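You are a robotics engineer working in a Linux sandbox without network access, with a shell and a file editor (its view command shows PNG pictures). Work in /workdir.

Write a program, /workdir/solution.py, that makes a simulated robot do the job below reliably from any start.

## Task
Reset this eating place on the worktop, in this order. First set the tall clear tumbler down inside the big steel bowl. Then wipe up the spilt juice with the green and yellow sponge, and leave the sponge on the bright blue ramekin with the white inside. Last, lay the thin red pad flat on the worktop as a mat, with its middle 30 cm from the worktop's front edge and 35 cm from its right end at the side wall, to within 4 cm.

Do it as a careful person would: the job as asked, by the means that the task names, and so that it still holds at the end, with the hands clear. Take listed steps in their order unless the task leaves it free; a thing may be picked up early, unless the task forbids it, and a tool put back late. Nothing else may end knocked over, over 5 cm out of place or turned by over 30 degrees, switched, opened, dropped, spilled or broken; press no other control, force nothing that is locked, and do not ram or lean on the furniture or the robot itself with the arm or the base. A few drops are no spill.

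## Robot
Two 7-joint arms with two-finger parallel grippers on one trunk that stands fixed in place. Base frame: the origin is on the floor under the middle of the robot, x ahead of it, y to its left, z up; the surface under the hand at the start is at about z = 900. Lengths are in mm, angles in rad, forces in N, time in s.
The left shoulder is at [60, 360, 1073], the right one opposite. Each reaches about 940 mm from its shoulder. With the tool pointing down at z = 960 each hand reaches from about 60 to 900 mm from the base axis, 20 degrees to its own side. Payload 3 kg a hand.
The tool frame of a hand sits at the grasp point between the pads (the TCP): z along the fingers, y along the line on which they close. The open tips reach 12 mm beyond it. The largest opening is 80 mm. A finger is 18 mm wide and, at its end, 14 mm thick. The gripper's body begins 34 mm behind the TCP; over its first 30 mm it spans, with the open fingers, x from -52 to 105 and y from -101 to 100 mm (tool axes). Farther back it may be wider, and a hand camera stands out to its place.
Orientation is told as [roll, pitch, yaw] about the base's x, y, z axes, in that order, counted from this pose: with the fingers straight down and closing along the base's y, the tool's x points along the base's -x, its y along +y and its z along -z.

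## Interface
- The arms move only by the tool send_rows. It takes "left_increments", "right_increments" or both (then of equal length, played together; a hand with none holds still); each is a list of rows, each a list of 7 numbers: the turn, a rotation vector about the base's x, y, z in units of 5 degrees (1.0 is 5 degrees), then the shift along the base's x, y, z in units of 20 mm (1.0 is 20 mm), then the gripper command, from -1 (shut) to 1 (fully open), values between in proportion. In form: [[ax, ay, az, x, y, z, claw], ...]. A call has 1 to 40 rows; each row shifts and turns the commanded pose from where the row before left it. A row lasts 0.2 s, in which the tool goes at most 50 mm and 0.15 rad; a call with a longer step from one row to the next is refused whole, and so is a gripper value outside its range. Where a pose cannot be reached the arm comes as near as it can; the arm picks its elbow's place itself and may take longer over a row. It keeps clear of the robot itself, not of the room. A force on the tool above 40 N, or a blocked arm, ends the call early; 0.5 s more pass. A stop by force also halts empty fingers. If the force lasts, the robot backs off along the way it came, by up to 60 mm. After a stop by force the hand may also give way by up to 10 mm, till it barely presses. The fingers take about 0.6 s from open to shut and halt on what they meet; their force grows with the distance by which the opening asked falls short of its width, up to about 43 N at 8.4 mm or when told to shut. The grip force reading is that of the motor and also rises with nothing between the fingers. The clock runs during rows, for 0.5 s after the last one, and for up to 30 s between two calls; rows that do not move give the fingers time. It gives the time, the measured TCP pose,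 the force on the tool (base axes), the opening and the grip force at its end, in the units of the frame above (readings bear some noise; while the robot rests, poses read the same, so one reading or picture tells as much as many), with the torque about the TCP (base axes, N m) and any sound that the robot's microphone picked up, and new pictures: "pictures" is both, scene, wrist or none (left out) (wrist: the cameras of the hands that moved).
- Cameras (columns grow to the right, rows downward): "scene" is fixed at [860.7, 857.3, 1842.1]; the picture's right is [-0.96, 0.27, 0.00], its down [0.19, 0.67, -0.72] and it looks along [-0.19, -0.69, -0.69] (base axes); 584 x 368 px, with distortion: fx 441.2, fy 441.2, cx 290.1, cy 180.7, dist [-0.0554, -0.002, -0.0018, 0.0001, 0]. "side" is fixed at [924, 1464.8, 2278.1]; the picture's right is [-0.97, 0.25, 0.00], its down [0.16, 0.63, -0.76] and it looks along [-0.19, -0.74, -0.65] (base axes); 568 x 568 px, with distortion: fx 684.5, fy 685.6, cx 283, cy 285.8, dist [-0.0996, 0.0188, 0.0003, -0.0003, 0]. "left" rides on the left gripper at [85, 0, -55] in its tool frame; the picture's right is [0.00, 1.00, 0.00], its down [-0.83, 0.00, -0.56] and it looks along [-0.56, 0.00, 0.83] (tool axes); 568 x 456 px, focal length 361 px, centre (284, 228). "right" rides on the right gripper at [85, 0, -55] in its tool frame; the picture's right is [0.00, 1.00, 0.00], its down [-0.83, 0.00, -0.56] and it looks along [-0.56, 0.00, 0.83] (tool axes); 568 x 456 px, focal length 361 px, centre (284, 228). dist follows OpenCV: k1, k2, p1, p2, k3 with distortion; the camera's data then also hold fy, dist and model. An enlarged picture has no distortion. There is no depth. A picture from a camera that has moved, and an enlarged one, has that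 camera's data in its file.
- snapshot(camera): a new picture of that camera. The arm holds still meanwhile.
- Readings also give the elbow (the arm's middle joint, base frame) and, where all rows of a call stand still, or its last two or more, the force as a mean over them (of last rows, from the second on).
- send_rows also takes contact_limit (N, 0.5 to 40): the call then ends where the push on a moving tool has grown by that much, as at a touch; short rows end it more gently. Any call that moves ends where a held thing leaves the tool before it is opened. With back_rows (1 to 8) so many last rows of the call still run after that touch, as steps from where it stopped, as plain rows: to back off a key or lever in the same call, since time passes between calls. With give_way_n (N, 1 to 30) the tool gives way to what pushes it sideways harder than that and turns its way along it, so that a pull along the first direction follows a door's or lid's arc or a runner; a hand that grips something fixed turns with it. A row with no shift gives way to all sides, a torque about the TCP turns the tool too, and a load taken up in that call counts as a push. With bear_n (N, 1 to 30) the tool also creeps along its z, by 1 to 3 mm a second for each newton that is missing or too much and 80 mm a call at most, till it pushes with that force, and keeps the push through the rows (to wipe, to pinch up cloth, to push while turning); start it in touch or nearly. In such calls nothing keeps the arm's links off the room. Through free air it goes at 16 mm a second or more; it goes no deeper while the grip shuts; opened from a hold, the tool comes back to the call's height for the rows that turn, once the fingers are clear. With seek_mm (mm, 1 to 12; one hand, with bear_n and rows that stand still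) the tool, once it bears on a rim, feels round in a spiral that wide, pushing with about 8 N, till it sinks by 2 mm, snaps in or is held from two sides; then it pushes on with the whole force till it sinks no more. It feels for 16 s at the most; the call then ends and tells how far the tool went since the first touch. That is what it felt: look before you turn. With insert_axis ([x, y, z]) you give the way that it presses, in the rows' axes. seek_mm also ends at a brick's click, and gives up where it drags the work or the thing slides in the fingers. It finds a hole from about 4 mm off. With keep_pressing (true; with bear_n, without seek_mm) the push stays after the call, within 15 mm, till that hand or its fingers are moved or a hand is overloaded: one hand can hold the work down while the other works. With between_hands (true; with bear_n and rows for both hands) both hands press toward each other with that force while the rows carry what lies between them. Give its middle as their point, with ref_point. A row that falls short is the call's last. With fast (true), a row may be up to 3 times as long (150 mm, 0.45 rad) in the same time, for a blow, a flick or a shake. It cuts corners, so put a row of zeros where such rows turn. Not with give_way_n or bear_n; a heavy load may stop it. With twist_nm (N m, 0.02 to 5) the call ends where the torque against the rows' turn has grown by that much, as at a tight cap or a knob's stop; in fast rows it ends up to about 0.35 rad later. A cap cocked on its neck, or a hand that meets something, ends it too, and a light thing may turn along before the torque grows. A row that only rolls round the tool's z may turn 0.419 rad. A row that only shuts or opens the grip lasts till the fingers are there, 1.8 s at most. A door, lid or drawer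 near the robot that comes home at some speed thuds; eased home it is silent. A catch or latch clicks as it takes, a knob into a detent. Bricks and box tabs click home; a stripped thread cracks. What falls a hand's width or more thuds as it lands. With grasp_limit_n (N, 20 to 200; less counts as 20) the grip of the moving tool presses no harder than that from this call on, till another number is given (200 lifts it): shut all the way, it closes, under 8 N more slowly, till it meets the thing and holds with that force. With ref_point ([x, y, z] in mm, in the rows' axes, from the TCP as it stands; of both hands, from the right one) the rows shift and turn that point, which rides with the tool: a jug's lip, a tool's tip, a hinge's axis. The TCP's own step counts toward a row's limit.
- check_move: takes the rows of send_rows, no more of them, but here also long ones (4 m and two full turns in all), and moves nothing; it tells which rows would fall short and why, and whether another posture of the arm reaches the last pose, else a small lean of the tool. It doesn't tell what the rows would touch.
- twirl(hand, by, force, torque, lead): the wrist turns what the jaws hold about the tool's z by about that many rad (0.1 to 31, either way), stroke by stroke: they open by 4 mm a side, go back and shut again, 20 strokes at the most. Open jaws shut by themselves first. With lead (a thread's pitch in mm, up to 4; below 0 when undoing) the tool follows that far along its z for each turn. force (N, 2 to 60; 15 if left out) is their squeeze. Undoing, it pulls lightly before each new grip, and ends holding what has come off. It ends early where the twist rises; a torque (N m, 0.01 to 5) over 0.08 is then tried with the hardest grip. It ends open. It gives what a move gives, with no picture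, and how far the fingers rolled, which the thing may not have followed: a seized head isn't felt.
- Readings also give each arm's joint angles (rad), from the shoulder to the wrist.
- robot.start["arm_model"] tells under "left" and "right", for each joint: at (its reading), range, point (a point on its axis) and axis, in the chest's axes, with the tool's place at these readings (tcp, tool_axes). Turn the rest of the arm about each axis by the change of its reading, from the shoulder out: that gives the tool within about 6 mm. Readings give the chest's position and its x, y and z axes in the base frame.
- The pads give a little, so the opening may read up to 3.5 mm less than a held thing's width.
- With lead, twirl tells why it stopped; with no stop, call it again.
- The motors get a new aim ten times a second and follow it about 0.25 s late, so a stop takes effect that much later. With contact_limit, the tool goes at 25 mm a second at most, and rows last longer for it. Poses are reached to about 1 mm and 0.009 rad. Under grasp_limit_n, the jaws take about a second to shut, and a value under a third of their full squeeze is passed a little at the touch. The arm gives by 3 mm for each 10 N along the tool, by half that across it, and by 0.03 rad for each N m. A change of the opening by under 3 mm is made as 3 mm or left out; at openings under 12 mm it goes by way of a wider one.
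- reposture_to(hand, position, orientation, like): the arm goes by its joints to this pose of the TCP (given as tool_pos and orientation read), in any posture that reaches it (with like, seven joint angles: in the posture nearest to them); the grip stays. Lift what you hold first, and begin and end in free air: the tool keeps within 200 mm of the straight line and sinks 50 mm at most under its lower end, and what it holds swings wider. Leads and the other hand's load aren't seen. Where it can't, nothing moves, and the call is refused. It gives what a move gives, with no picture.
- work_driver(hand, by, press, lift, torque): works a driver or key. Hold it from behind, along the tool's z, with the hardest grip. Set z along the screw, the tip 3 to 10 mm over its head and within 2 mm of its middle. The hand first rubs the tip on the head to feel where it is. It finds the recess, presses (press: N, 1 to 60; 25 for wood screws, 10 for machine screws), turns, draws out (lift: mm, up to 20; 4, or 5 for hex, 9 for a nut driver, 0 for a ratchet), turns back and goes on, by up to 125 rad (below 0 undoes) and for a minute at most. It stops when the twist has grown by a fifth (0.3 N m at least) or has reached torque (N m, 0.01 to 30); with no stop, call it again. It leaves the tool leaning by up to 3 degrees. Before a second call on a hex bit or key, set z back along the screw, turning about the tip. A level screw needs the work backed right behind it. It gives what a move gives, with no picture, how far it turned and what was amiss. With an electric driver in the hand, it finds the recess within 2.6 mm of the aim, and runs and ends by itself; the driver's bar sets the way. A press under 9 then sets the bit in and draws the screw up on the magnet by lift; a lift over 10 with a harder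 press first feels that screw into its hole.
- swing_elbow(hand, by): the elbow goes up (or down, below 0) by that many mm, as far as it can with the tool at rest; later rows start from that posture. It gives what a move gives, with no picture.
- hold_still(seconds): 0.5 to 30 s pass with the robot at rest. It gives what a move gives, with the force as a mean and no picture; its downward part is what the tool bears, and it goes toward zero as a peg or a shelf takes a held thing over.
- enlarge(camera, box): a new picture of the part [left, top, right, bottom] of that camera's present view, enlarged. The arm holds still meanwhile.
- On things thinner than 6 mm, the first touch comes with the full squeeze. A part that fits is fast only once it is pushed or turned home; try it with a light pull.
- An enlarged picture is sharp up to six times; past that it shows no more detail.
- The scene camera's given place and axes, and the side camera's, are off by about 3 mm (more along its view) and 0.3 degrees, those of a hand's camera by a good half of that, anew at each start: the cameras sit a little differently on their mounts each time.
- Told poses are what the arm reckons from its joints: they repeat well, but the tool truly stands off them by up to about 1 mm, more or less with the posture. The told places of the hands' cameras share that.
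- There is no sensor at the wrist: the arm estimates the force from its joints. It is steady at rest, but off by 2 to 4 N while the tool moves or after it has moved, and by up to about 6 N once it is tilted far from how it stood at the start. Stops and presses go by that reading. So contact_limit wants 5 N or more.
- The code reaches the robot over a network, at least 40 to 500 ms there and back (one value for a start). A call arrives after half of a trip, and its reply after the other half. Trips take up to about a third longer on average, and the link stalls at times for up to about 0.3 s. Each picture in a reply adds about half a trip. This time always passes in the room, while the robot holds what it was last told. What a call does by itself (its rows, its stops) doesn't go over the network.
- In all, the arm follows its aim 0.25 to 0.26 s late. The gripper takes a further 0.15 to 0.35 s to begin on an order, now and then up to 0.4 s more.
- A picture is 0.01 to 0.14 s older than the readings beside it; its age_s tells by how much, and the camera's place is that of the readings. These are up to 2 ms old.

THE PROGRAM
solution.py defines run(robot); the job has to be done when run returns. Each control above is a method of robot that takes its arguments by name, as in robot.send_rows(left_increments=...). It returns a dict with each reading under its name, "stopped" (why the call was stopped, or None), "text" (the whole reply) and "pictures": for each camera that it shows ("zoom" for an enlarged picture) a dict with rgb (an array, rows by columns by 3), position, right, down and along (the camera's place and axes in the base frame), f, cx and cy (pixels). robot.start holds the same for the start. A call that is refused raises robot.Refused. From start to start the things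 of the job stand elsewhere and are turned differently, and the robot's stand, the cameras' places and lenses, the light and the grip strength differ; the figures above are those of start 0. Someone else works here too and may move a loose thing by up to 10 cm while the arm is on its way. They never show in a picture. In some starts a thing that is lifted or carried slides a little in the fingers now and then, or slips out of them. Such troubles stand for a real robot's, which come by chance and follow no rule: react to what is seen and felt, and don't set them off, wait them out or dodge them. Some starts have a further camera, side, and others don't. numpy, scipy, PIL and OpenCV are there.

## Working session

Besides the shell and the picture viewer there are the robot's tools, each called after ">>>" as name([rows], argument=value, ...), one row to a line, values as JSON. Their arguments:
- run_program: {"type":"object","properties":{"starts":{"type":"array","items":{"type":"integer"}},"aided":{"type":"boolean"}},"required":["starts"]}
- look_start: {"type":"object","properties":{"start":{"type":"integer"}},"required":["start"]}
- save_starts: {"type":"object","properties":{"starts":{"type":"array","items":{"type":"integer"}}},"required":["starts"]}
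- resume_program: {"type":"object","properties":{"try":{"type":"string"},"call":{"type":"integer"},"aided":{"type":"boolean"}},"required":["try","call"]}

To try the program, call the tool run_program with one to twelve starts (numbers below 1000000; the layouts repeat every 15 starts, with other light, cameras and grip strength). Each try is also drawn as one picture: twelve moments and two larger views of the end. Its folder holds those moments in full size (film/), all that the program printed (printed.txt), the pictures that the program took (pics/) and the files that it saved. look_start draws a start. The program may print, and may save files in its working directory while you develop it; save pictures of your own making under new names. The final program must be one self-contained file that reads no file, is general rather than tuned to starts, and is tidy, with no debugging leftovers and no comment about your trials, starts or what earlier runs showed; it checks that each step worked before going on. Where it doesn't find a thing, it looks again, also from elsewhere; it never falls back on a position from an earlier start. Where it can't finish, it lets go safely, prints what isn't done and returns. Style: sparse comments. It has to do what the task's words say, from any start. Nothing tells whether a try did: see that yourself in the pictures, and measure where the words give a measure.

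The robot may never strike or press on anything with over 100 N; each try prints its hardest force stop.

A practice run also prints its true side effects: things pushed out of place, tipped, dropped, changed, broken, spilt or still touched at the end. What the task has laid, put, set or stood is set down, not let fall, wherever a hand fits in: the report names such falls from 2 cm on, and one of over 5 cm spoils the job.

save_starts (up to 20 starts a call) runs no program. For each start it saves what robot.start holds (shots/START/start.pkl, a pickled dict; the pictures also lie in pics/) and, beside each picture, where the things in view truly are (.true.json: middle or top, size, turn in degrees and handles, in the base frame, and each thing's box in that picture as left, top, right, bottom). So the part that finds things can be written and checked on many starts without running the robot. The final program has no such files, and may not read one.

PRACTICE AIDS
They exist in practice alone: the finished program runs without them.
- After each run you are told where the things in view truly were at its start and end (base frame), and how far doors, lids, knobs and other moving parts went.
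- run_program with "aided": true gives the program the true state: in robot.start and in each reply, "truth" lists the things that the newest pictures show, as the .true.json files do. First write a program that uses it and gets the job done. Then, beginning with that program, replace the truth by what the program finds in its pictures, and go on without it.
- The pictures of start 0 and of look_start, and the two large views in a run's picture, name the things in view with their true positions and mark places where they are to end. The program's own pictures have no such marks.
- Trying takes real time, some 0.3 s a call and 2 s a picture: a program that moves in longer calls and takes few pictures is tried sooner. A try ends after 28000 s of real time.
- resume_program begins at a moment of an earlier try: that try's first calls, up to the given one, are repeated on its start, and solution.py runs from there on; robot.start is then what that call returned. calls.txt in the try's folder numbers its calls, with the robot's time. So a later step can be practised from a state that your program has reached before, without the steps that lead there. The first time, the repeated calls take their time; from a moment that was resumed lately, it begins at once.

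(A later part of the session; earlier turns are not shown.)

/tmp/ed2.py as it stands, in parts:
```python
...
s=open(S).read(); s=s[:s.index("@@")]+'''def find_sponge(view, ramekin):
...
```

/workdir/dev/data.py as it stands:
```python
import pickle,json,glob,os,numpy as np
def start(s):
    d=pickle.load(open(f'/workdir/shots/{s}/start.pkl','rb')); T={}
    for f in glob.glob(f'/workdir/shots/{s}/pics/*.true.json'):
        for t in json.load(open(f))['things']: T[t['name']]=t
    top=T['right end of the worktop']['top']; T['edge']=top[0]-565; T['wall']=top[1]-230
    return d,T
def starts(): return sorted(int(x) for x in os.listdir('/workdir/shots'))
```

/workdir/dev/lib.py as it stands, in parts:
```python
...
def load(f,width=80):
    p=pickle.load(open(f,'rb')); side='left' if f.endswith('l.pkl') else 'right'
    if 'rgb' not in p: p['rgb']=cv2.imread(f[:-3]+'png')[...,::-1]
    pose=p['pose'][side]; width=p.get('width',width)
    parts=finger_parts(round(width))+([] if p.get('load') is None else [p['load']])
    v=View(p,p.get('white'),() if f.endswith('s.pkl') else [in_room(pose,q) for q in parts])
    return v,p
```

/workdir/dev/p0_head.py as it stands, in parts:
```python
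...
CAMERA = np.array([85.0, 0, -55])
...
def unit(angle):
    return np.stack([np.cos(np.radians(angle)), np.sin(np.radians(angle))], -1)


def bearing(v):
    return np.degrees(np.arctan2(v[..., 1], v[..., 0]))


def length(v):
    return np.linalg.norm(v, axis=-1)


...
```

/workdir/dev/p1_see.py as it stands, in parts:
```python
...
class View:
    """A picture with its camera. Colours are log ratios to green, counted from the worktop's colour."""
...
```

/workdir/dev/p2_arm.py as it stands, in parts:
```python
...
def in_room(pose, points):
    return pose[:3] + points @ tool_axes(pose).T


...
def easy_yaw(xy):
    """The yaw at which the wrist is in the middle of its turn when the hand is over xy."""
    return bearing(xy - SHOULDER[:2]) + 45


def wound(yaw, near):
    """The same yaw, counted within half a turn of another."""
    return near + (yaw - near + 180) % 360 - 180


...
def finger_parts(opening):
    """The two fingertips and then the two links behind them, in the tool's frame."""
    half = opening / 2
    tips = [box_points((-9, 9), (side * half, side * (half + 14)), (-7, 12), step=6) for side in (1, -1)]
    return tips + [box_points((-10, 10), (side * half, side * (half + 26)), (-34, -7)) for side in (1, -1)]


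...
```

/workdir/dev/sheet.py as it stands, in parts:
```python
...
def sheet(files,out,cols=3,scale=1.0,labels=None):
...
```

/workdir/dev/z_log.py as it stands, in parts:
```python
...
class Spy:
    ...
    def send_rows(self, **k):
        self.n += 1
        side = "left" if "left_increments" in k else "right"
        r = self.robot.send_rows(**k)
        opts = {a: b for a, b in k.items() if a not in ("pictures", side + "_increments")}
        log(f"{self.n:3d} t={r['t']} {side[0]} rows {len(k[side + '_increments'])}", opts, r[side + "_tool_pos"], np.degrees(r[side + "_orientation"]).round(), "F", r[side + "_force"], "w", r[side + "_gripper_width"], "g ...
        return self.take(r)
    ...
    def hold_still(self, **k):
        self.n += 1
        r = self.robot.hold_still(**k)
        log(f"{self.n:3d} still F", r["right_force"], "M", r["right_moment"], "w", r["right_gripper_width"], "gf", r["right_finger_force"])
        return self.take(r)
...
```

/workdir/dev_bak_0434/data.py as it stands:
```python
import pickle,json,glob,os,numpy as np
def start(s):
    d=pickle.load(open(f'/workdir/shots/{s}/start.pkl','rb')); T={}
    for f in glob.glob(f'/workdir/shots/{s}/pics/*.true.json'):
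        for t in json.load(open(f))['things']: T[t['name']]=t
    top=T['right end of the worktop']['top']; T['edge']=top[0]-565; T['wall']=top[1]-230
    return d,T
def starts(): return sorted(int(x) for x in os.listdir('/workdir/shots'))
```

View /workdir/runs/039_start5237/film.png

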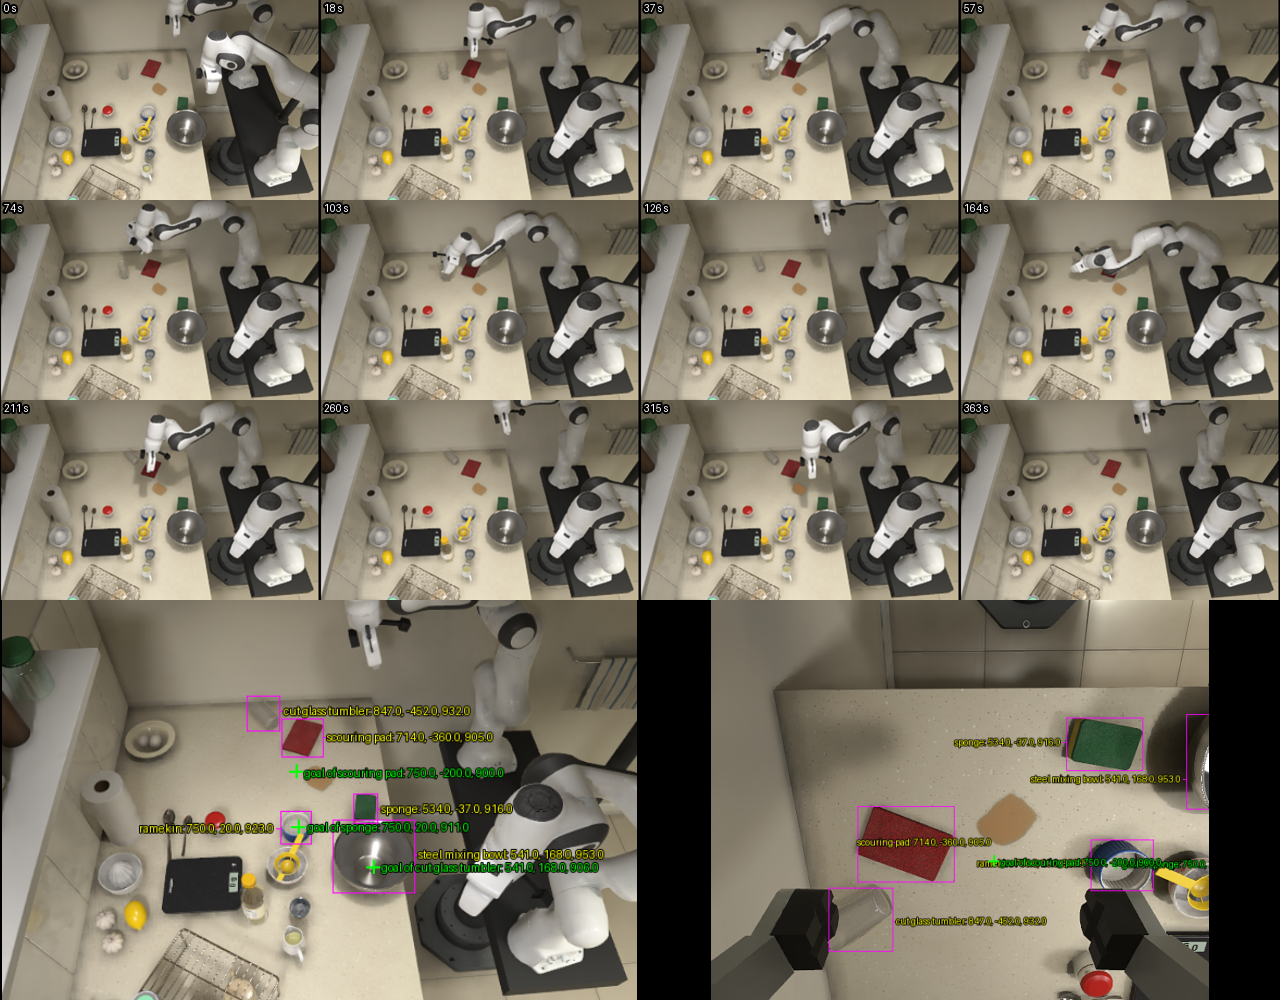

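View /workdir/runs/039_start5243/film.png

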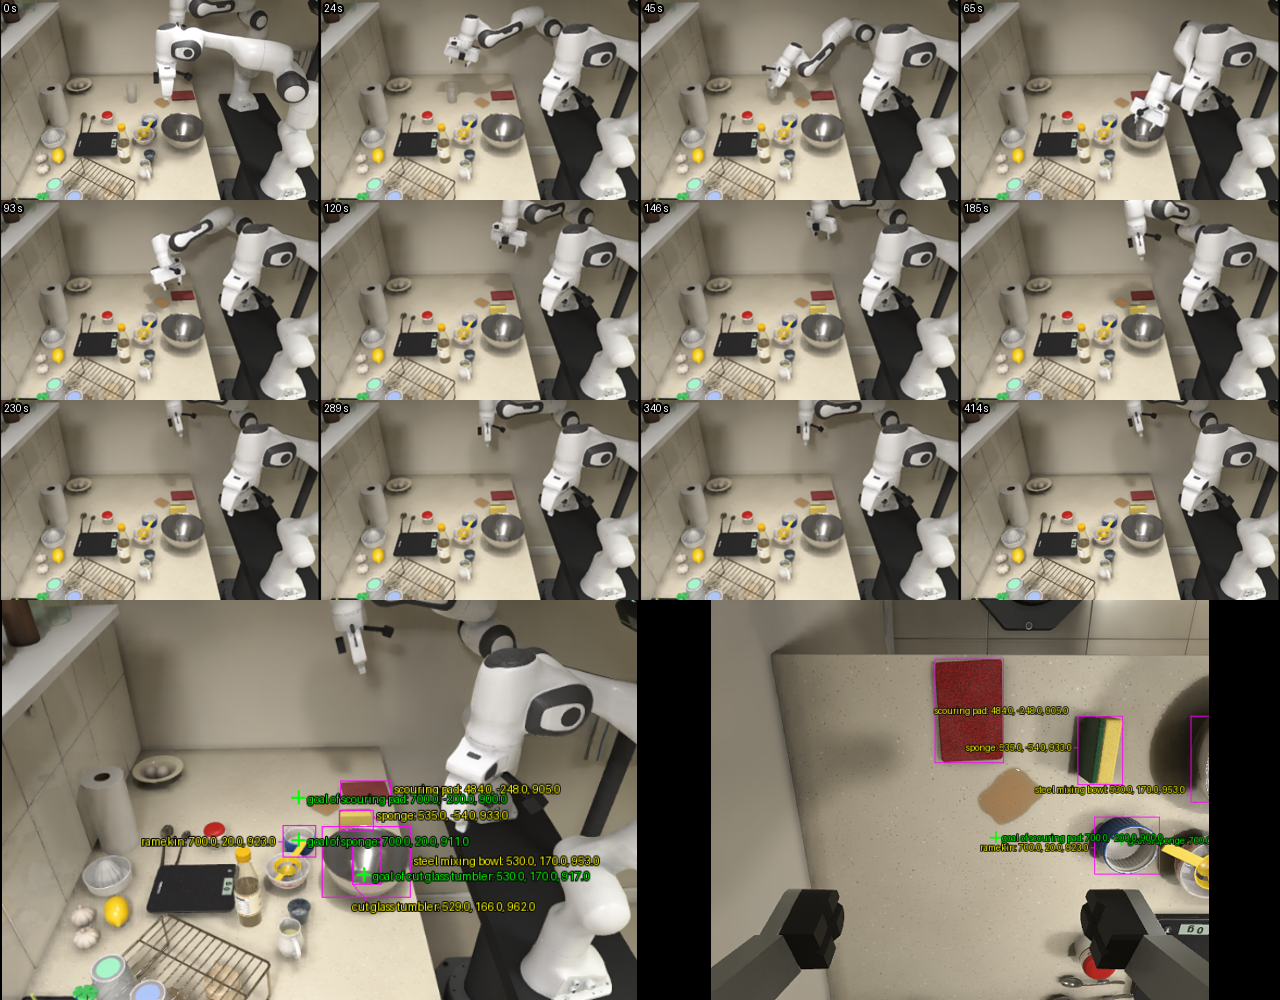

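View /workdir/runs/039_start5246/film.png

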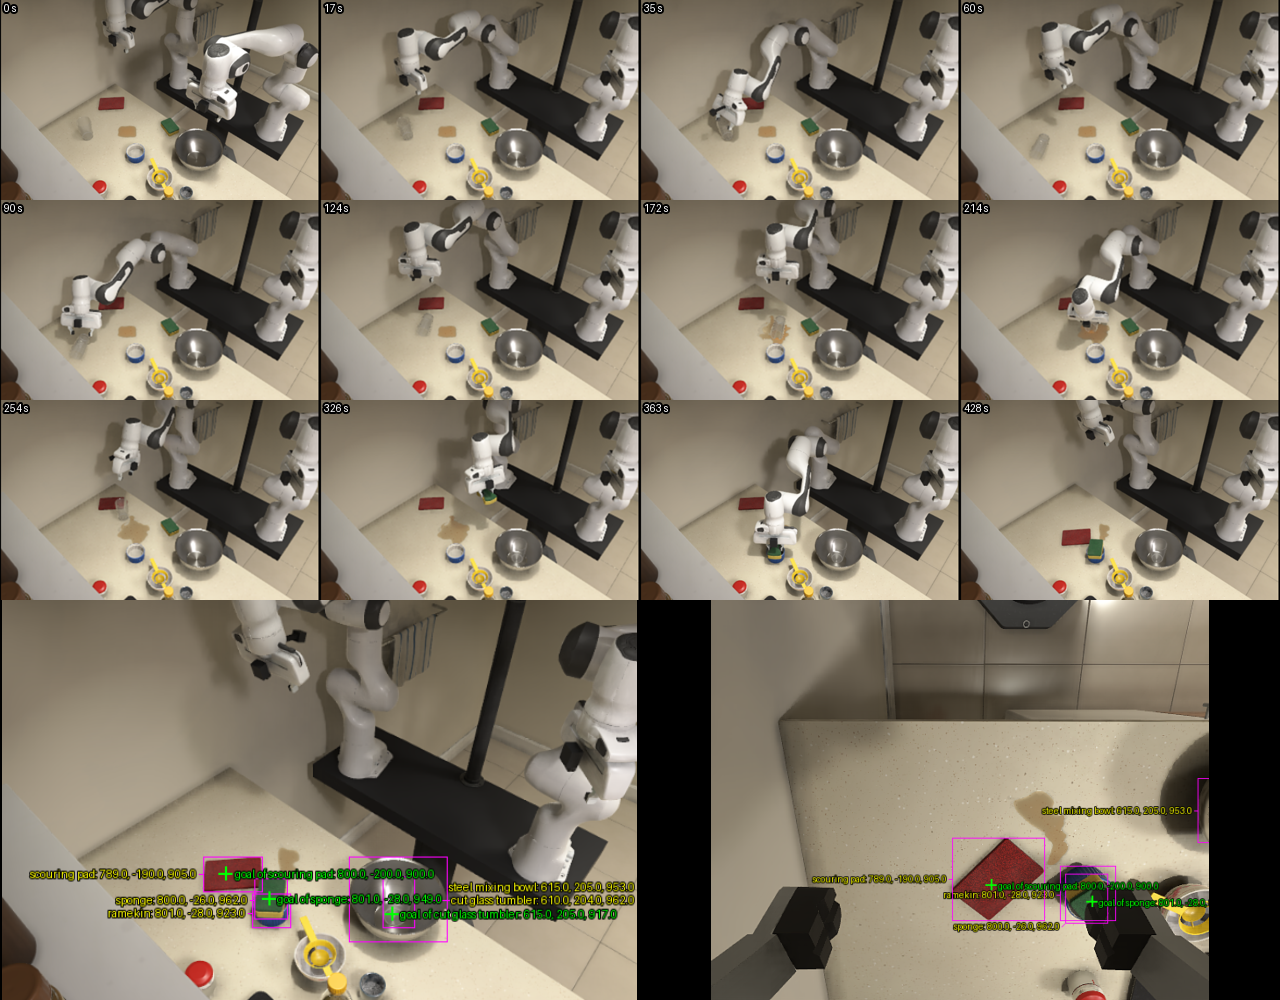

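```bash
cd /workdir/runs/039_start5246 && ls pics | grep png | tr '\n' ' '; grep snapshot calls.txt | tr '\n' ';'; cat /workdir/dev/sheet.py; cat /workdir/dev/lib.py
```

```text
000_left.png 000_right.png 000_scene.png 000_side.png 003_right.png 004_right.png 009_right.png 013_right.png 022_right.png 026_right.png 046_right.png 053_right.png 068_right.png 072_right.png 084_right.png 088_right.png 101_right.png 115_right.png 119_right.png 127_right.png 129_right.png 137_right.png 140_right.png 150_right.png 152_left.png 153_scene.png 159_right.png 162_right.png 169_right.png 179_right.png 194_right.png 196_right.png 200_right.png 205_left.png 206_scene.png 211_right.png 214_right.png 218_right.png 227_right.png 231_right.png 238_right.png 3 4.6 s snapshot;4 5.8 s snapshot;7 11.2 s snapshot;10 17.3 s snapshot;17 29.8 s snapshot;20 35.5 s snapshot;36 60.8 s snapshot;41 77.1 s snapshot;53 112.0 s snapshot;56 126.2 s snapshot;66 160.0 s snapshot;69 173.9 s snapshot;80 201.1 s snapshot;92 230.3 s snapshot;96 234.2 s snapshot;103 244.1 s snapshot;105 247.1 s snapshot;112 259.3 s snapshot;115 265.1 s snapshot;124 289.0 s snapshot;126 291.6 s snapshot;127 291.8 s snapshot;133 300.5 s snapshot;136 305.0 s snapshot;142 313.2 s snapshot;151 328.0 s snapshot;165 348.3 s snapshot;167 351.6 s snapshot;171 356.7 s snapshot;175 363.2 s snapshot;176 363.4 s snapshot;181 369.5 s snapshot;184 375.1 s snapshot;188 381.7 s snapshot;196 403.6 s snapshot;199 409.6 s snapshot;206 422.6 s snapshot;import sys,cv2,numpy as np
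def sheet(files,out,cols=3,scale=1.0,labels=None):
    ims=[cv2.imread(f) if isinstance(f,str) else f for f in files]
    h=max(i.shape[0] for i in ims); w=max(i.shape[1] for i in ims)
    rows=(len(ims)+cols-1)//cols
    S=np.zeros((rows*h,cols*w,3),np.uint8)
    for k,i in enumerate(ims):
        i=i.copy()
        lab=labels[k] if labels else (files[k] if isinstance(files[k],str) else str(k))
        cv2.putText(i,lab[-40:],(4,14),0,0.45,(0,255,255),1)
        S[k//cols*h:k//cols*h+i.shape[0],k%cols*w:k%cols*w+i.shape[1]]=i
    if scale!=1: S=cv2.resize(S,None,fx=scale,fy=scale,interpolation=cv2.INTER_AREA if scale<1 else cv2.INTER_CUBIC)
    cv2.imwrite(out,S)
if __name__=='__main__':
    sheet(sys.argv[4:],sys.argv[1],int(sys.argv[2]),float(sys.argv[3]))
import sys,time,glob,pickle,os; sys.path.insert(0,'/workdir/dev')
exec(''.join(open(f).read() for f in sorted(glob.glob('/workdir/dev/p[0-9]_*.py'))))
from data import *
from sheet import sheet
np.set_printoptions(suppress=True,precision=1,linewidth=250)
NAMES = {"tumbler": "cut glass tumbler", "bowl": "steel mixing bowl", "ramekin": "ramekin", "sponge": "sponge", "pad": "scouring pad"}
def load(f,width=80):
    p=pickle.load(open(f,'rb')); side='left' if f.endswith('l.pkl') else 'right'
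    if 'rgb' not in p: p['rgb']=cv2.imread(f[:-3]+'png')[...,::-1]
    pose=p['pose'][side]; width=p.get('width',width)
    parts=finger_parts(round(width))+([] if p.get('load') is None else [p['load']])
    v=View(p,p.get('white'),() if f.endswith('s.pkl') else [in_room(pose,q) for q in parts])
    return v,p
```

```bash
cd /workdir/runs/039_start5246/pics && python3 /workdir/dev/sheet.py /tmp/s.png 4 0.7 046_right.png 053_right.png 068_right.png 084_right.png 088_right.png 101_right.png 119_right.png 127_right.png 129_right.png 179_right.png 194_right.png 196_right.png; cat 179_right.json | head -c 900
```

```text
{"position": [626.9, -295.4, 1268.1], "right": [-0.957, 0.2899, 0.0049], "down": [0.2423, 0.7904, 0.5625], "along": [0.1592, 0.5396, -0.8268], "f": 360.9, "cx": 284.0, "cy": 228.0, "age_s": 0.034}
```

View /tmp/s.png

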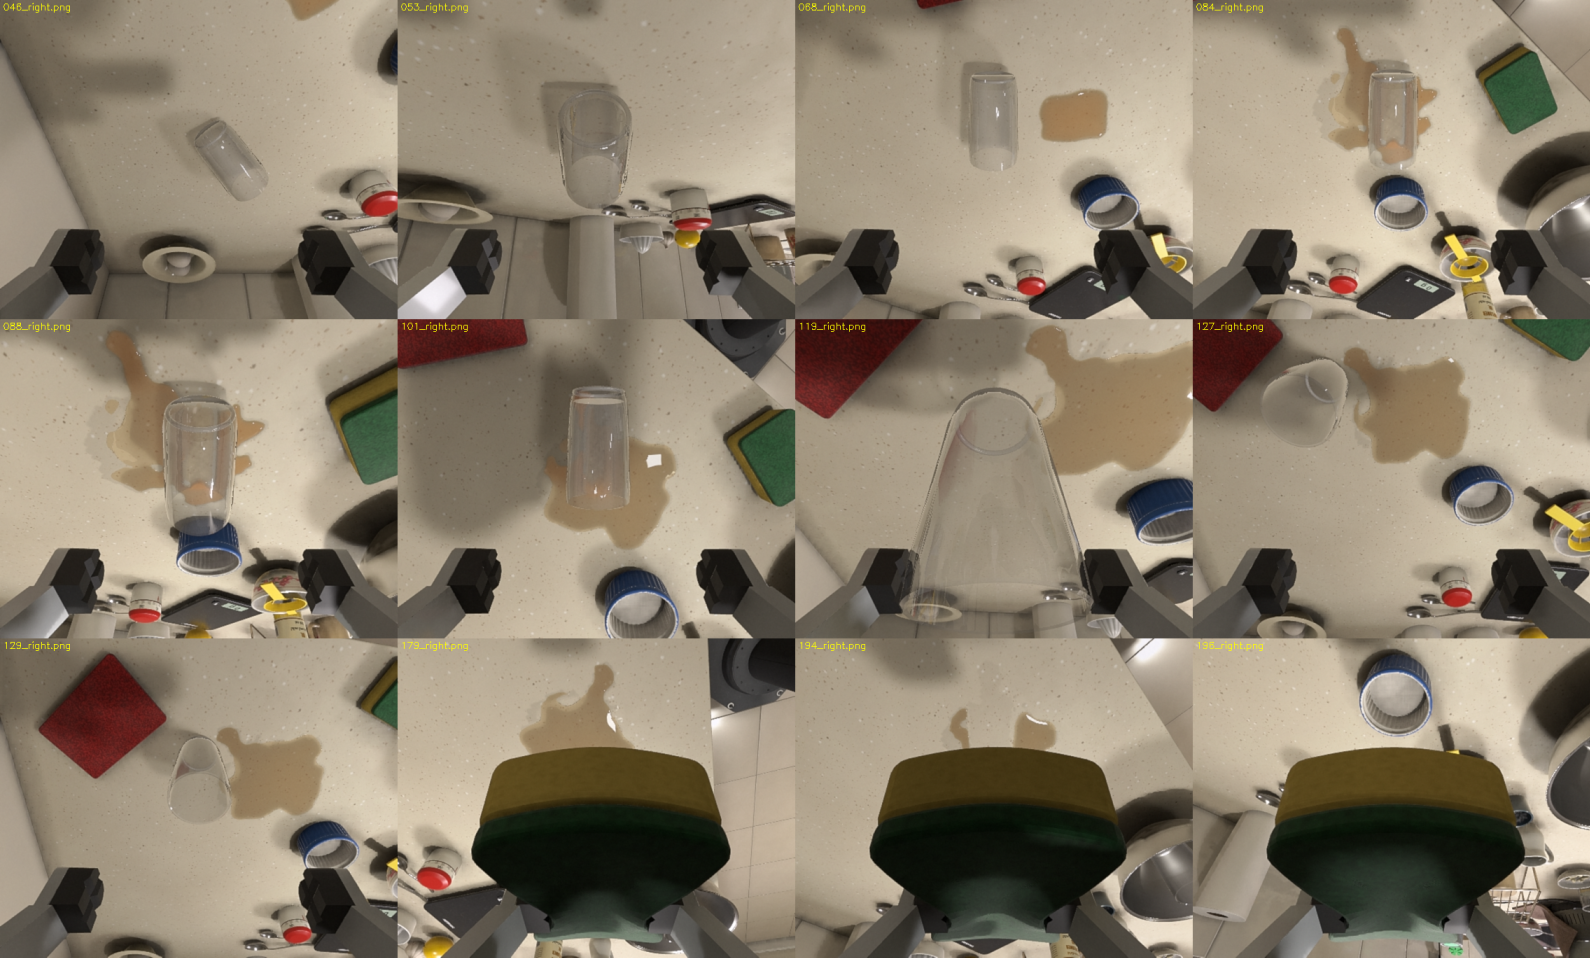

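```bash
cd /workdir && cat > dev/pics.py <<'E'
from lib import *
import json
def raw(d,n):
    p=json.load(open(f'/workdir/runs/{d}/pics/{n}.json')); p['rgb']=cv2.imread(f'/workdir/runs/{d}/pics/{n}.png')[...,::-1]
    return p
def pose_of(p):
    r,dn,al=(np.array(p[k]) for k in ('right','down','along'))
    R=np.array([r,dn,al]).T@np.linalg.inv(np.array([[0,1,0],[-0.83,0,-0.56],[-0.56,0,0.83]]).T)
    U,_,V=np.linalg.svd(R); R=U@V
    place=np.array(p['position'])-R@CAMERA
    along=R[:,2]; lean=np.degrees(np.arctan2(length(along[:2]),-along[2]))*unit(bearing(along))
    yaw=bearing(Rotation.from_rotvec([-lean[1],lean[0],0],degrees=True).apply(-R[:,0]))
    return np.array([*place,*lean,wound(yaw,easy_yaw(place[:2]))])
def pic(d,n,width=80,load=None):
    p=raw(d,n); side=n.split('_')[1]
    white=View(raw(d,'000_'+side)).white
    pose=pose_of(p)
    return View(p,white,[in_room(pose,q) for q in finger_parts(width)+([] if load is None else [load])]),p,pose
E
cd dev && python3 - <<'E'
from pics import *
d='039_start5246'; ims=[]
for n in ['003_right','127_right','129_right','179_right','194_right','238_right']:
    v,p,pose=pic(d,n)
    ims+= [p['rgb'][...,::-1].copy(), cv2.applyColorMap(np.clip((v.warm+0.05)/0.3*255,0,255).astype(np.uint8),cv2.COLORMAP_JET), cv2.applyColorMap(np.clip((-v.cold+0.05)/0.3*255,0,255).astype(np.uint8),cv2.COLORMAP_JET), np.repeat((v.juice*255).astype(np.uint8)[...,None],3,2)]
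    print(n,v.white)
sheet(ims,'/tmp/s.png',4,0.55)
E
cd /workdir/runs/039_start5237/pics; ls | grep png | tr '\n' ' '; cd ../../039_start5243/pics;echo;  ls | grep png | tr '\n' ' '; sed -n 40,75p ../calls.txt | tr '\n' ';'
```

```text
003_right [ 0.1 -0.1]
127_right [ 0.1 -0.1]
129_right [ 0.1 -0.1]
179_right [ 0.1 -0.1]
194_right [ 0.1 -0.1]
238_right [ 0.1 -0.1]
000_left.png 000_right.png 000_scene.png 000_side.png 005_right.png 006_right.png 010_right.png 014_right.png 023_right.png 027_right.png 048_right.png 057_right.png 061_right.png 082_right.png 090_right.png 103_right.png 113_right.png 117_right.png 121_right.png 128_right.png 132_right.png 136_right.png 142_right.png 147_right.png 151_right.png 
000_left.png 000_right.png 000_scene.png 000_side.png 003_right.png 004_right.png 009_right.png 012_right.png 023_right.png 027_right.png 041_right.png 043_left.png 044_scene.png 051_right.png 055_right.png 067_right.png 078_right.png 082_right.png 087_right.png 089_right.png 094_right.png 096_right.png 100_right.png 104_right.png 112_right.png 116_right.png 120_right.png 123_right.png 126_right.png 129_right.png 132_right.png 136_right.png 143_right.png 146_right.png 151_right.png 153_right.png 158_right.png 161_right.png 164_right.png 167_right.png 175_right.png 179_right.png 183_right.png 185_right.png 189_right.png 191_right.png 194_right.png 198_right.png 203_right.png 207_right.png 211_right.png 213_right.png 216_right.png 219_right.png 222_right.png 225_right.png 231_right.png 234_right.png 238_right.png 241_right.png 246_right.png 248_right.png 253_right.png 256_right.png 40 69.0 s send_rows;41 69.3 s snapshot;42 73.0 s send_rows;43 74.4 s send_rows;44 74.7 s snapshot;45 78.0 s check_move;46 80.6 s send_rows;47 83.2 s send_rows;48 85.8 s send_rows;49 88.3 s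 send_rows;50 89.7 s reposture_to;51 93.1 s send_rows;52 94.8 s send_rows;53 95.1 s snapshot;54 97.9 s send_rows;55 99.2 s send_rows;56 101.7 s send_rows;57 107.1 s send_rows;58 108.4 s send_rows;59 111.0 s send_rows;60 113.0 s send_rows;61 113.3 s snapshot;62 117.0 s send_rows;63 119.6 s send_rows;64 119.8 s snapshot;65 123.5 s send_rows;66 125.5 s send_rows;67 126.8 s reposture_to;68 127.1 s snapshot;69 130.9 s send_rows;70 131.2 s snapshot;71 135.5 s send_rows;72 137.5 s send_rows;73 138.9 s reposture_to;74 139.2 s snapshot;75 142.3 s send_rows;
```

View /tmp/s.png

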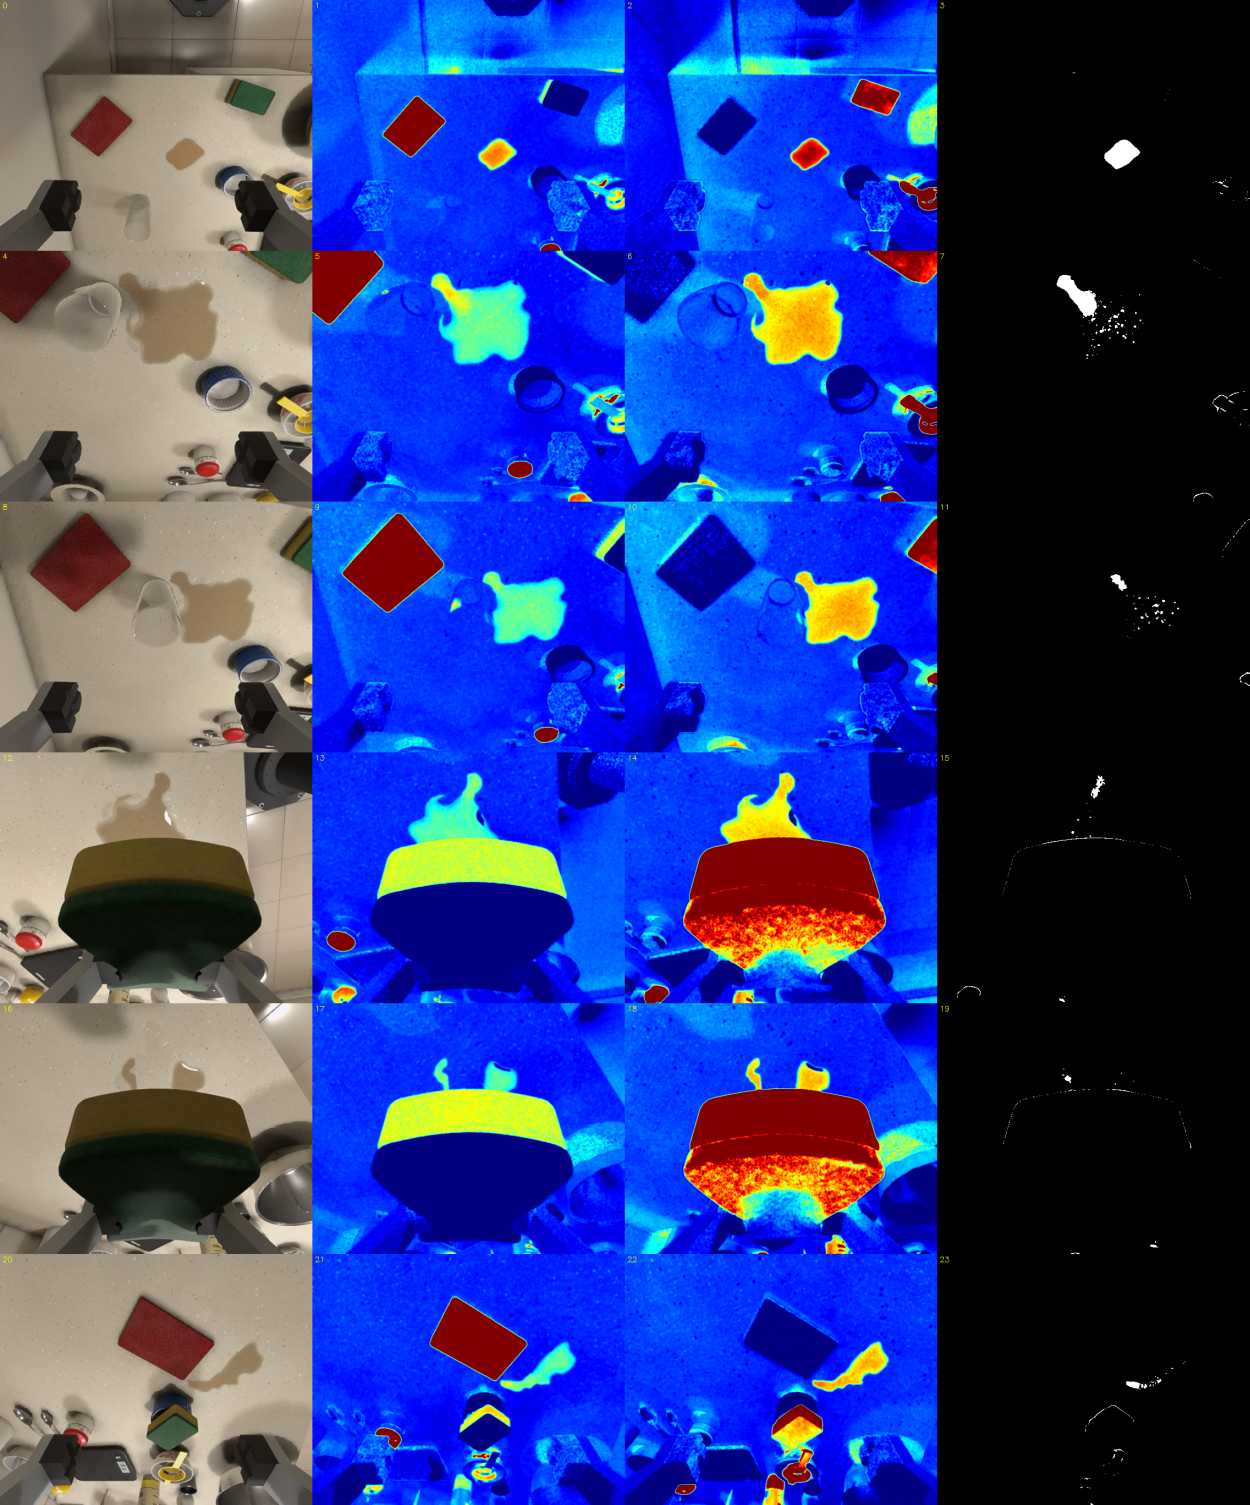

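```bash
cd /workdir/runs && A=039_start5237/pics B=039_start5243/pics; python3 /workdir/dev/sheet.py /tmp/s.png 4 0.7 $A/048_right.png $A/057_right.png $A/061_right.png $A/082_right.png $A/090_right.png $A/103_right.png $A/113_right.png $A/121_right.png $B/055_right.png $B/067_right.png $B/078_right.png $B/082_right.png; sed -n 26,92p 039_start5237/calls.txt | tr '\n' ';'; cat ../dev/r4.py
```

```text
26 48.1 s check_move;27 49.8 s send_rows;28 51.1 s hold_still;29 53.0 s send_rows;30 54.3 s send_rows;31 56.9 s send_rows;32 59.6 s send_rows;33 62.3 s send_rows;34 65.0 s send_rows;35 67.6 s send_rows;36 68.8 s send_rows;37 69.2 s snapshot;38 71.1 s check_move;39 73.8 s send_rows;40 76.4 s send_rows;41 79.2 s send_rows;42 80.6 s reposture_to;43 82.8 s send_rows;44 83.2 s snapshot;45 86.2 s send_rows;46 89.5 s send_rows;47 89.8 s snapshot;48 102.7 s send_rows;49 104.1 s hold_still;50 105.7 s send_rows;51 107.0 s hold_still;52 107.4 s check_move;53 110.0 s send_rows;54 111.3 s hold_still;55 113.0 s send_rows;56 114.1 s send_rows;57 115.3 s reposture_to;58 118.0 s send_rows;59 120.6 s send_rows;60 123.3 s send_rows;61 126.0 s send_rows;62 128.8 s send_rows;63 130.0 s send_rows;64 130.4 s snapshot;65 141.3 s check_move;66 144.0 s send_rows;67 146.6 s send_rows;68 149.2 s send_rows;69 150.6 s send_rows;70 151.0 s snapshot;71 164.4 s send_rows;72 165.7 s send_rows;73 167.8 s send_rows;74 170.0 s send_rows;75 177.1 s send_rows;76 178.5 s send_rows;77 180.4 s send_rows;78 181.8 s reposture_to;79 184.5 s send_rows;80 186.0 s send_rows;81 186.3 s snapshot;82 199.9 s send_rows;83 202.7 s send_rows;84 205.4 s send_rows;85 208.0 s send_rows;86 210.7 s send_rows;87 212.1 s reposture_to;88 213.9 s send_rows;89 214.2 s snapshot;90 228.6 s send_rows;91 230.1 s send_rows;92 230.4 s snapshot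;

def run(robot):
    spy = Spy(robot)
    spy.start = dict(robot.start, pictures={**robot.snapshot(camera="right")["pictures"], **robot.snapshot(camera="left")["pictures"]})
    job = Job(spy); was = job.arm.pose[:2] + [20, -20]
    job.recover(); job.seek("worktop"); job.look("spill"); job.travel(SURVEY[1]); job.look()
    job.known["tumbler"] = was
    for name, step in (("tumbler", job.move_tumbler), ("wipe", job.wipe_juice), ("park", job.park_sponge), ("pad", job.lay_pad), ("clear", job.withdraw)):
        ok = job.attempt(name, step, robot.Refused); print(name, ok)
        if not ok: break
```

View /tmp/s.png

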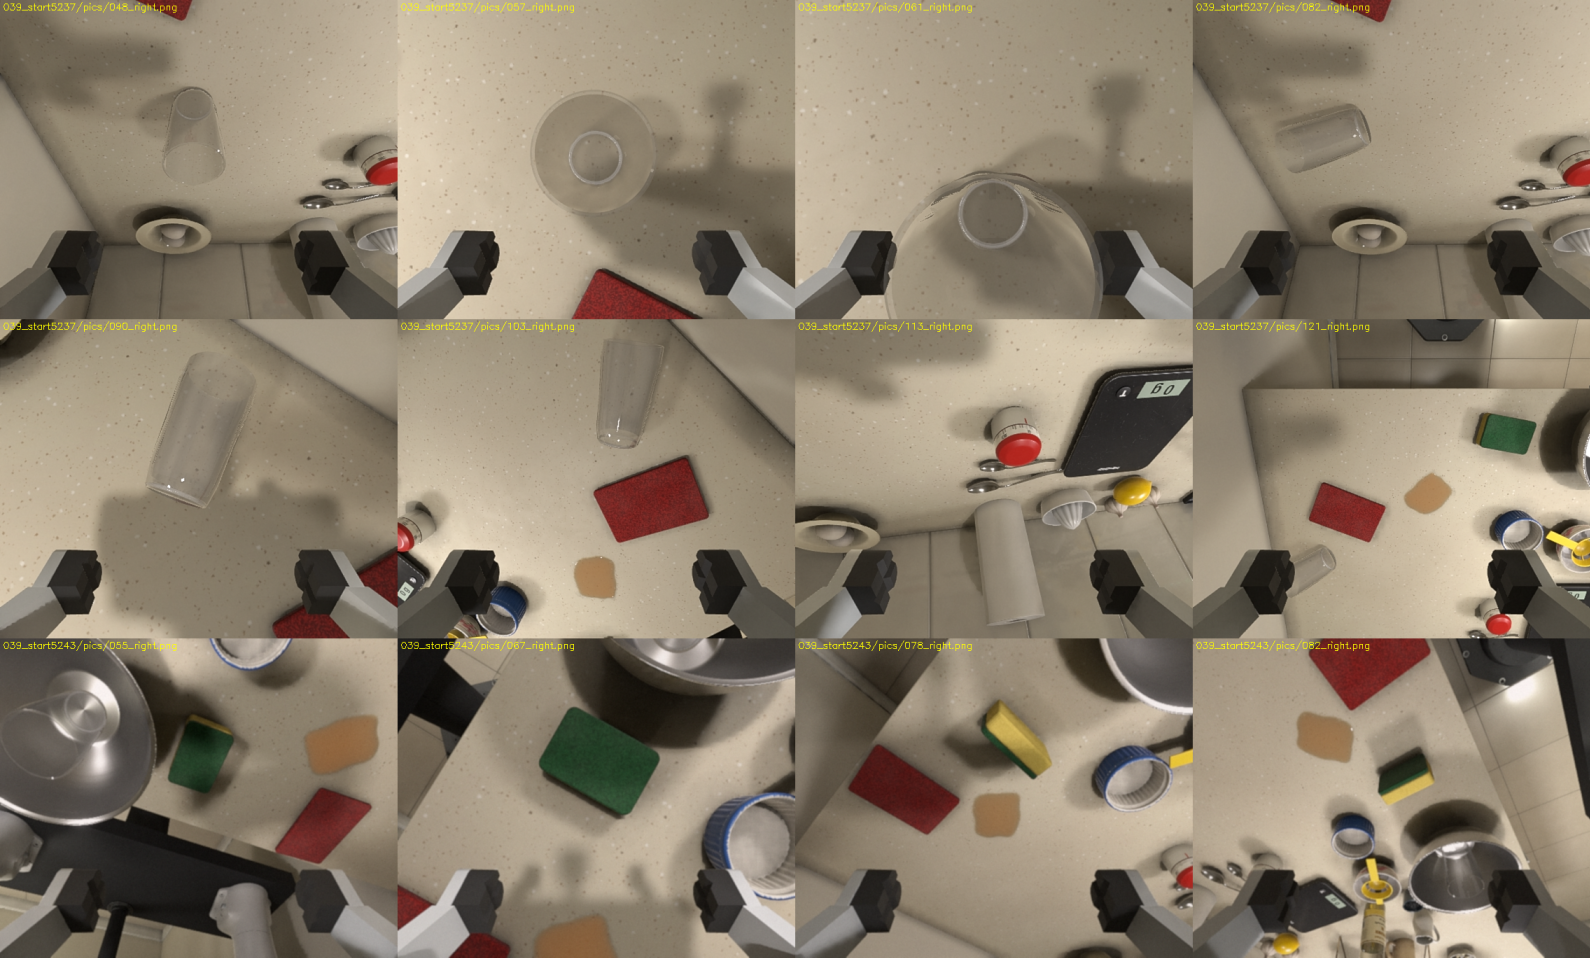

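```bash
cd /workdir && sed -n 17,27p runs/039_start5237/calls.txt | tr '\n' ';'; cat > solution.py <<'E'
LIMIT = 30
def run(robot):
    def show(tag, r): print(tag, r["right_tool_pos"], "w", r["right_gripper_width"], "gf", r["right_finger_force"], "F", r["right_force"], r["stopped"], r.get("sound"))
    show("grip", robot.send_rows(right_increments=[[0,0,0,0,0,0,-1]], grasp_limit_n=LIMIT, pictures="none"))
    show("still", robot.hold_still(seconds=0.5))
    show("lift", robot.send_rows(right_increments=[[0,0,0,0,0,7.5/20,-1]]*4, pictures="none"))
    show("still", robot.hold_still(seconds=0.5))
    show("up", robot.send_rows(right_increments=[[0,0,0,0,0,1,-1]]*2+[[0,0,0,-0.3,0,1.2,-1]]*3+[[0,0,0,-1.4,0,0,-1]]*4, pictures="none"))
    show("still", robot.hold_still(seconds=0.5))
E
```

```text
17 33.4 s send_rows;18 33.7 s snapshot;19 36.6 s send_rows;20 39.9 s send_rows;21 40.2 s snapshot;22 43.6 s send_rows;23 44.9 s hold_still;24 46.4 s send_rows;25 47.8 s hold_still;26 48.1 s check_move;27 49.8 s send_rows;
```

>>> resume_program(try="039_start5237", call=21, aided=true)

```text
start 5237: the program ran to its end; ended at 50 s after 6 calls; force stops 0; side effects: glass was dropped, not set down; sponge was laid on the spill, not wiped over it; cut glass tumbler was let fall 7 cm into its place; picture: runs/040_start5237/film.png
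truly, at the start (base frame, mm): cut glass tumbler middle [898.0, -296.0, 959.0], turned -146.0 degrees; steel mixing bowl middle [541.0, 168.0, 953.0], turned 94.0 degrees; sponge middle [534.0, -37.0, 916.0]; ramekin middle [750.0, 20.0, 923.0], turned -90.0 degrees; scouring pad middle [714.0, -360.0, 905.0], turned -113.0 degrees; right end of the worktop top [1015.0, -320.0, 900.0], turned -90.0 degrees
truly, at the end (base frame, mm): cut glass tumbler middle [920.0, -198.0, 932.0], turned 171.0 degrees; steel mixing bowl middle [541.0, 168.0, 953.0], turned 94.0 degrees; sponge middle [534.0, -37.0, 916.0]; ramekin middle [750.0, 20.0, 923.0], turned -90.0 degrees; scouring pad middle [714.0, -360.0, 905.0], turned -113.0 degrees; right end of the worktop top [1015.0, -320.0, 900.0], turned -90.0 degrees; dial middle [990.0, 0.0, 948.0], turned to 0.0 degrees (shut 0.0, open 355.0); kitchen timer middle [990.0, 0.0, 917.0], turned -110.0 degrees; egg middle [1214.0, -352.0, 926.0], turned 164.0 degrees; pasta bowl middle [1230.0, -350.0, 920.0], turned -90.0 degrees; teaspoon middle [1085.0, 20.0, 907.0], turned -94.0 degrees; egg middle [1255.0, -354.0, 926.0], turned 135.0 degrees; spoon middle [1135.0, 20.0, 909.0], turned -85.0 degrees
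truly, parts that move: dial turns from 0 (shut) to 355 (open) degrees: 0 at the start, 0 to 0 on the way, 0 at the end; kitchen scale tare button slides from 0 (shut) to 2 (open) mm: -0 at the start, -0 to -0 on the way, -0 at the end
grip [897.5, -295.1, 1007.4] w 68.2 gf 28.2 F [-1.9, 0.4, 2.3] None None
still [897.5, -294.9, 1007.4] w 68.2 gf 27.8 F [-2.1, 0.5, 2.0] None None
lift [898.0, -295.1, 1037.4] w 68.2 gf 27.6 F [0.3, 0.8, -2.8] None None
still [898.0, -295.3, 1037.1] w 68.2 gf 27.7 F [0.2, 0.8, -2.7] None None
up [886.3, -295.6, 1121.4] w 44.0 gf 0.0 F [-0.3, 1.8, 0.8] stopped in row 4 (right hand): the held thing left the tool; the commanded pose is now the measured one None
still [886.4, -295.9, 1121.7] w 0.0 gf 20.9 F [-1.1, 2.1, 1.0] None None
```

```bash
cd /workdir && sed -i 's/LIMIT = 30/LIMIT = 200/' solution.py
```

```text
(no output)
```

>>> resume_program(try="039_start5237", call=21)

```text
start 5237: the program ran to its end; ended at 50 s after 6 calls; force stops 0; side effects: sponge was laid on the spill, not wiped over it; cut glass tumbler was let fall 3 cm into its place; picture: runs/041_start5237/film.png
truly, at the start (base frame, mm): cut glass tumbler middle [898.0, -296.0, 959.0], turned -146.0 degrees; steel mixing bowl middle [541.0, 168.0, 953.0], turned 94.0 degrees; sponge middle [534.0, -37.0, 916.0]; ramekin middle [750.0, 20.0, 923.0], turned -90.0 degrees; scouring pad middle [714.0, -360.0, 905.0], turned -113.0 degrees; right end of the worktop top [1015.0, -320.0, 900.0], turned -90.0 degrees
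truly, at the end (base frame, mm): cut glass tumbler middle [896.0, -279.0, 959.0], turned -148.0 degrees; steel mixing bowl middle [541.0, 168.0, 953.0], turned 94.0 degrees; sponge middle [534.0, -37.0, 916.0]; ramekin middle [750.0, 20.0, 923.0], turned -90.0 degrees; scouring pad middle [714.0, -360.0, 905.0], turned -113.0 degrees; right end of the worktop top [1015.0, -320.0, 900.0], turned -90.0 degrees; dial middle [990.0, 0.0, 948.0], turned to 0.0 degrees (shut 0.0, open 355.0); kitchen timer middle [990.0, 0.0, 917.0], turned -110.0 degrees; egg middle [1214.0, -352.0, 926.0], turned 164.0 degrees; pasta bowl middle [1230.0, -350.0, 920.0], turned -90.0 degrees; teaspoon middle [1085.0, 20.0, 907.0], turned -94.0 degrees; egg middle [1255.0, -354.0, 926.0], turned 135.0 degrees; spoon middle [1135.0, 20.0, 909.0], turned -85.0 degrees
truly, parts that move: dial turns from 0 (shut) to 355 (open) degrees: 0 at the start, 0 to 0 on the way, 0 at the end; kitchen scale tare button slides from 0 (shut) to 2 (open) mm: -0 at the start, -0 to -0 on the way, -0 at the end
grip [897.2, -295.8, 1007.7] w 68.2 gf 35.2 F [-3.0, 3.1, 3.6] None None
still [897.2, -295.8, 1007.7] w 68.2 gf 35.2 F [-3.1, 3.1, 3.5] None None
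lift [897.8, -295.3, 1036.7] w 68.2 gf 35.0 F [-0.5, 1.5, -0.3] None None
still [898.0, -295.4, 1036.9] w 68.2 gf 35.0 F [-0.8, 1.6, -1.2] None None
up [886.6, -295.8, 1120.4] w 17.0 gf 0.3 F [-2.0, 1.3, 1.3] stopped in row 4 (right hand): the held thing left the tool; the commanded pose is now the measured one None
still [886.4, -295.7, 1120.9] w 0.0 gf 25.3 F [-2.7, 2.1, 0.9] None None
```

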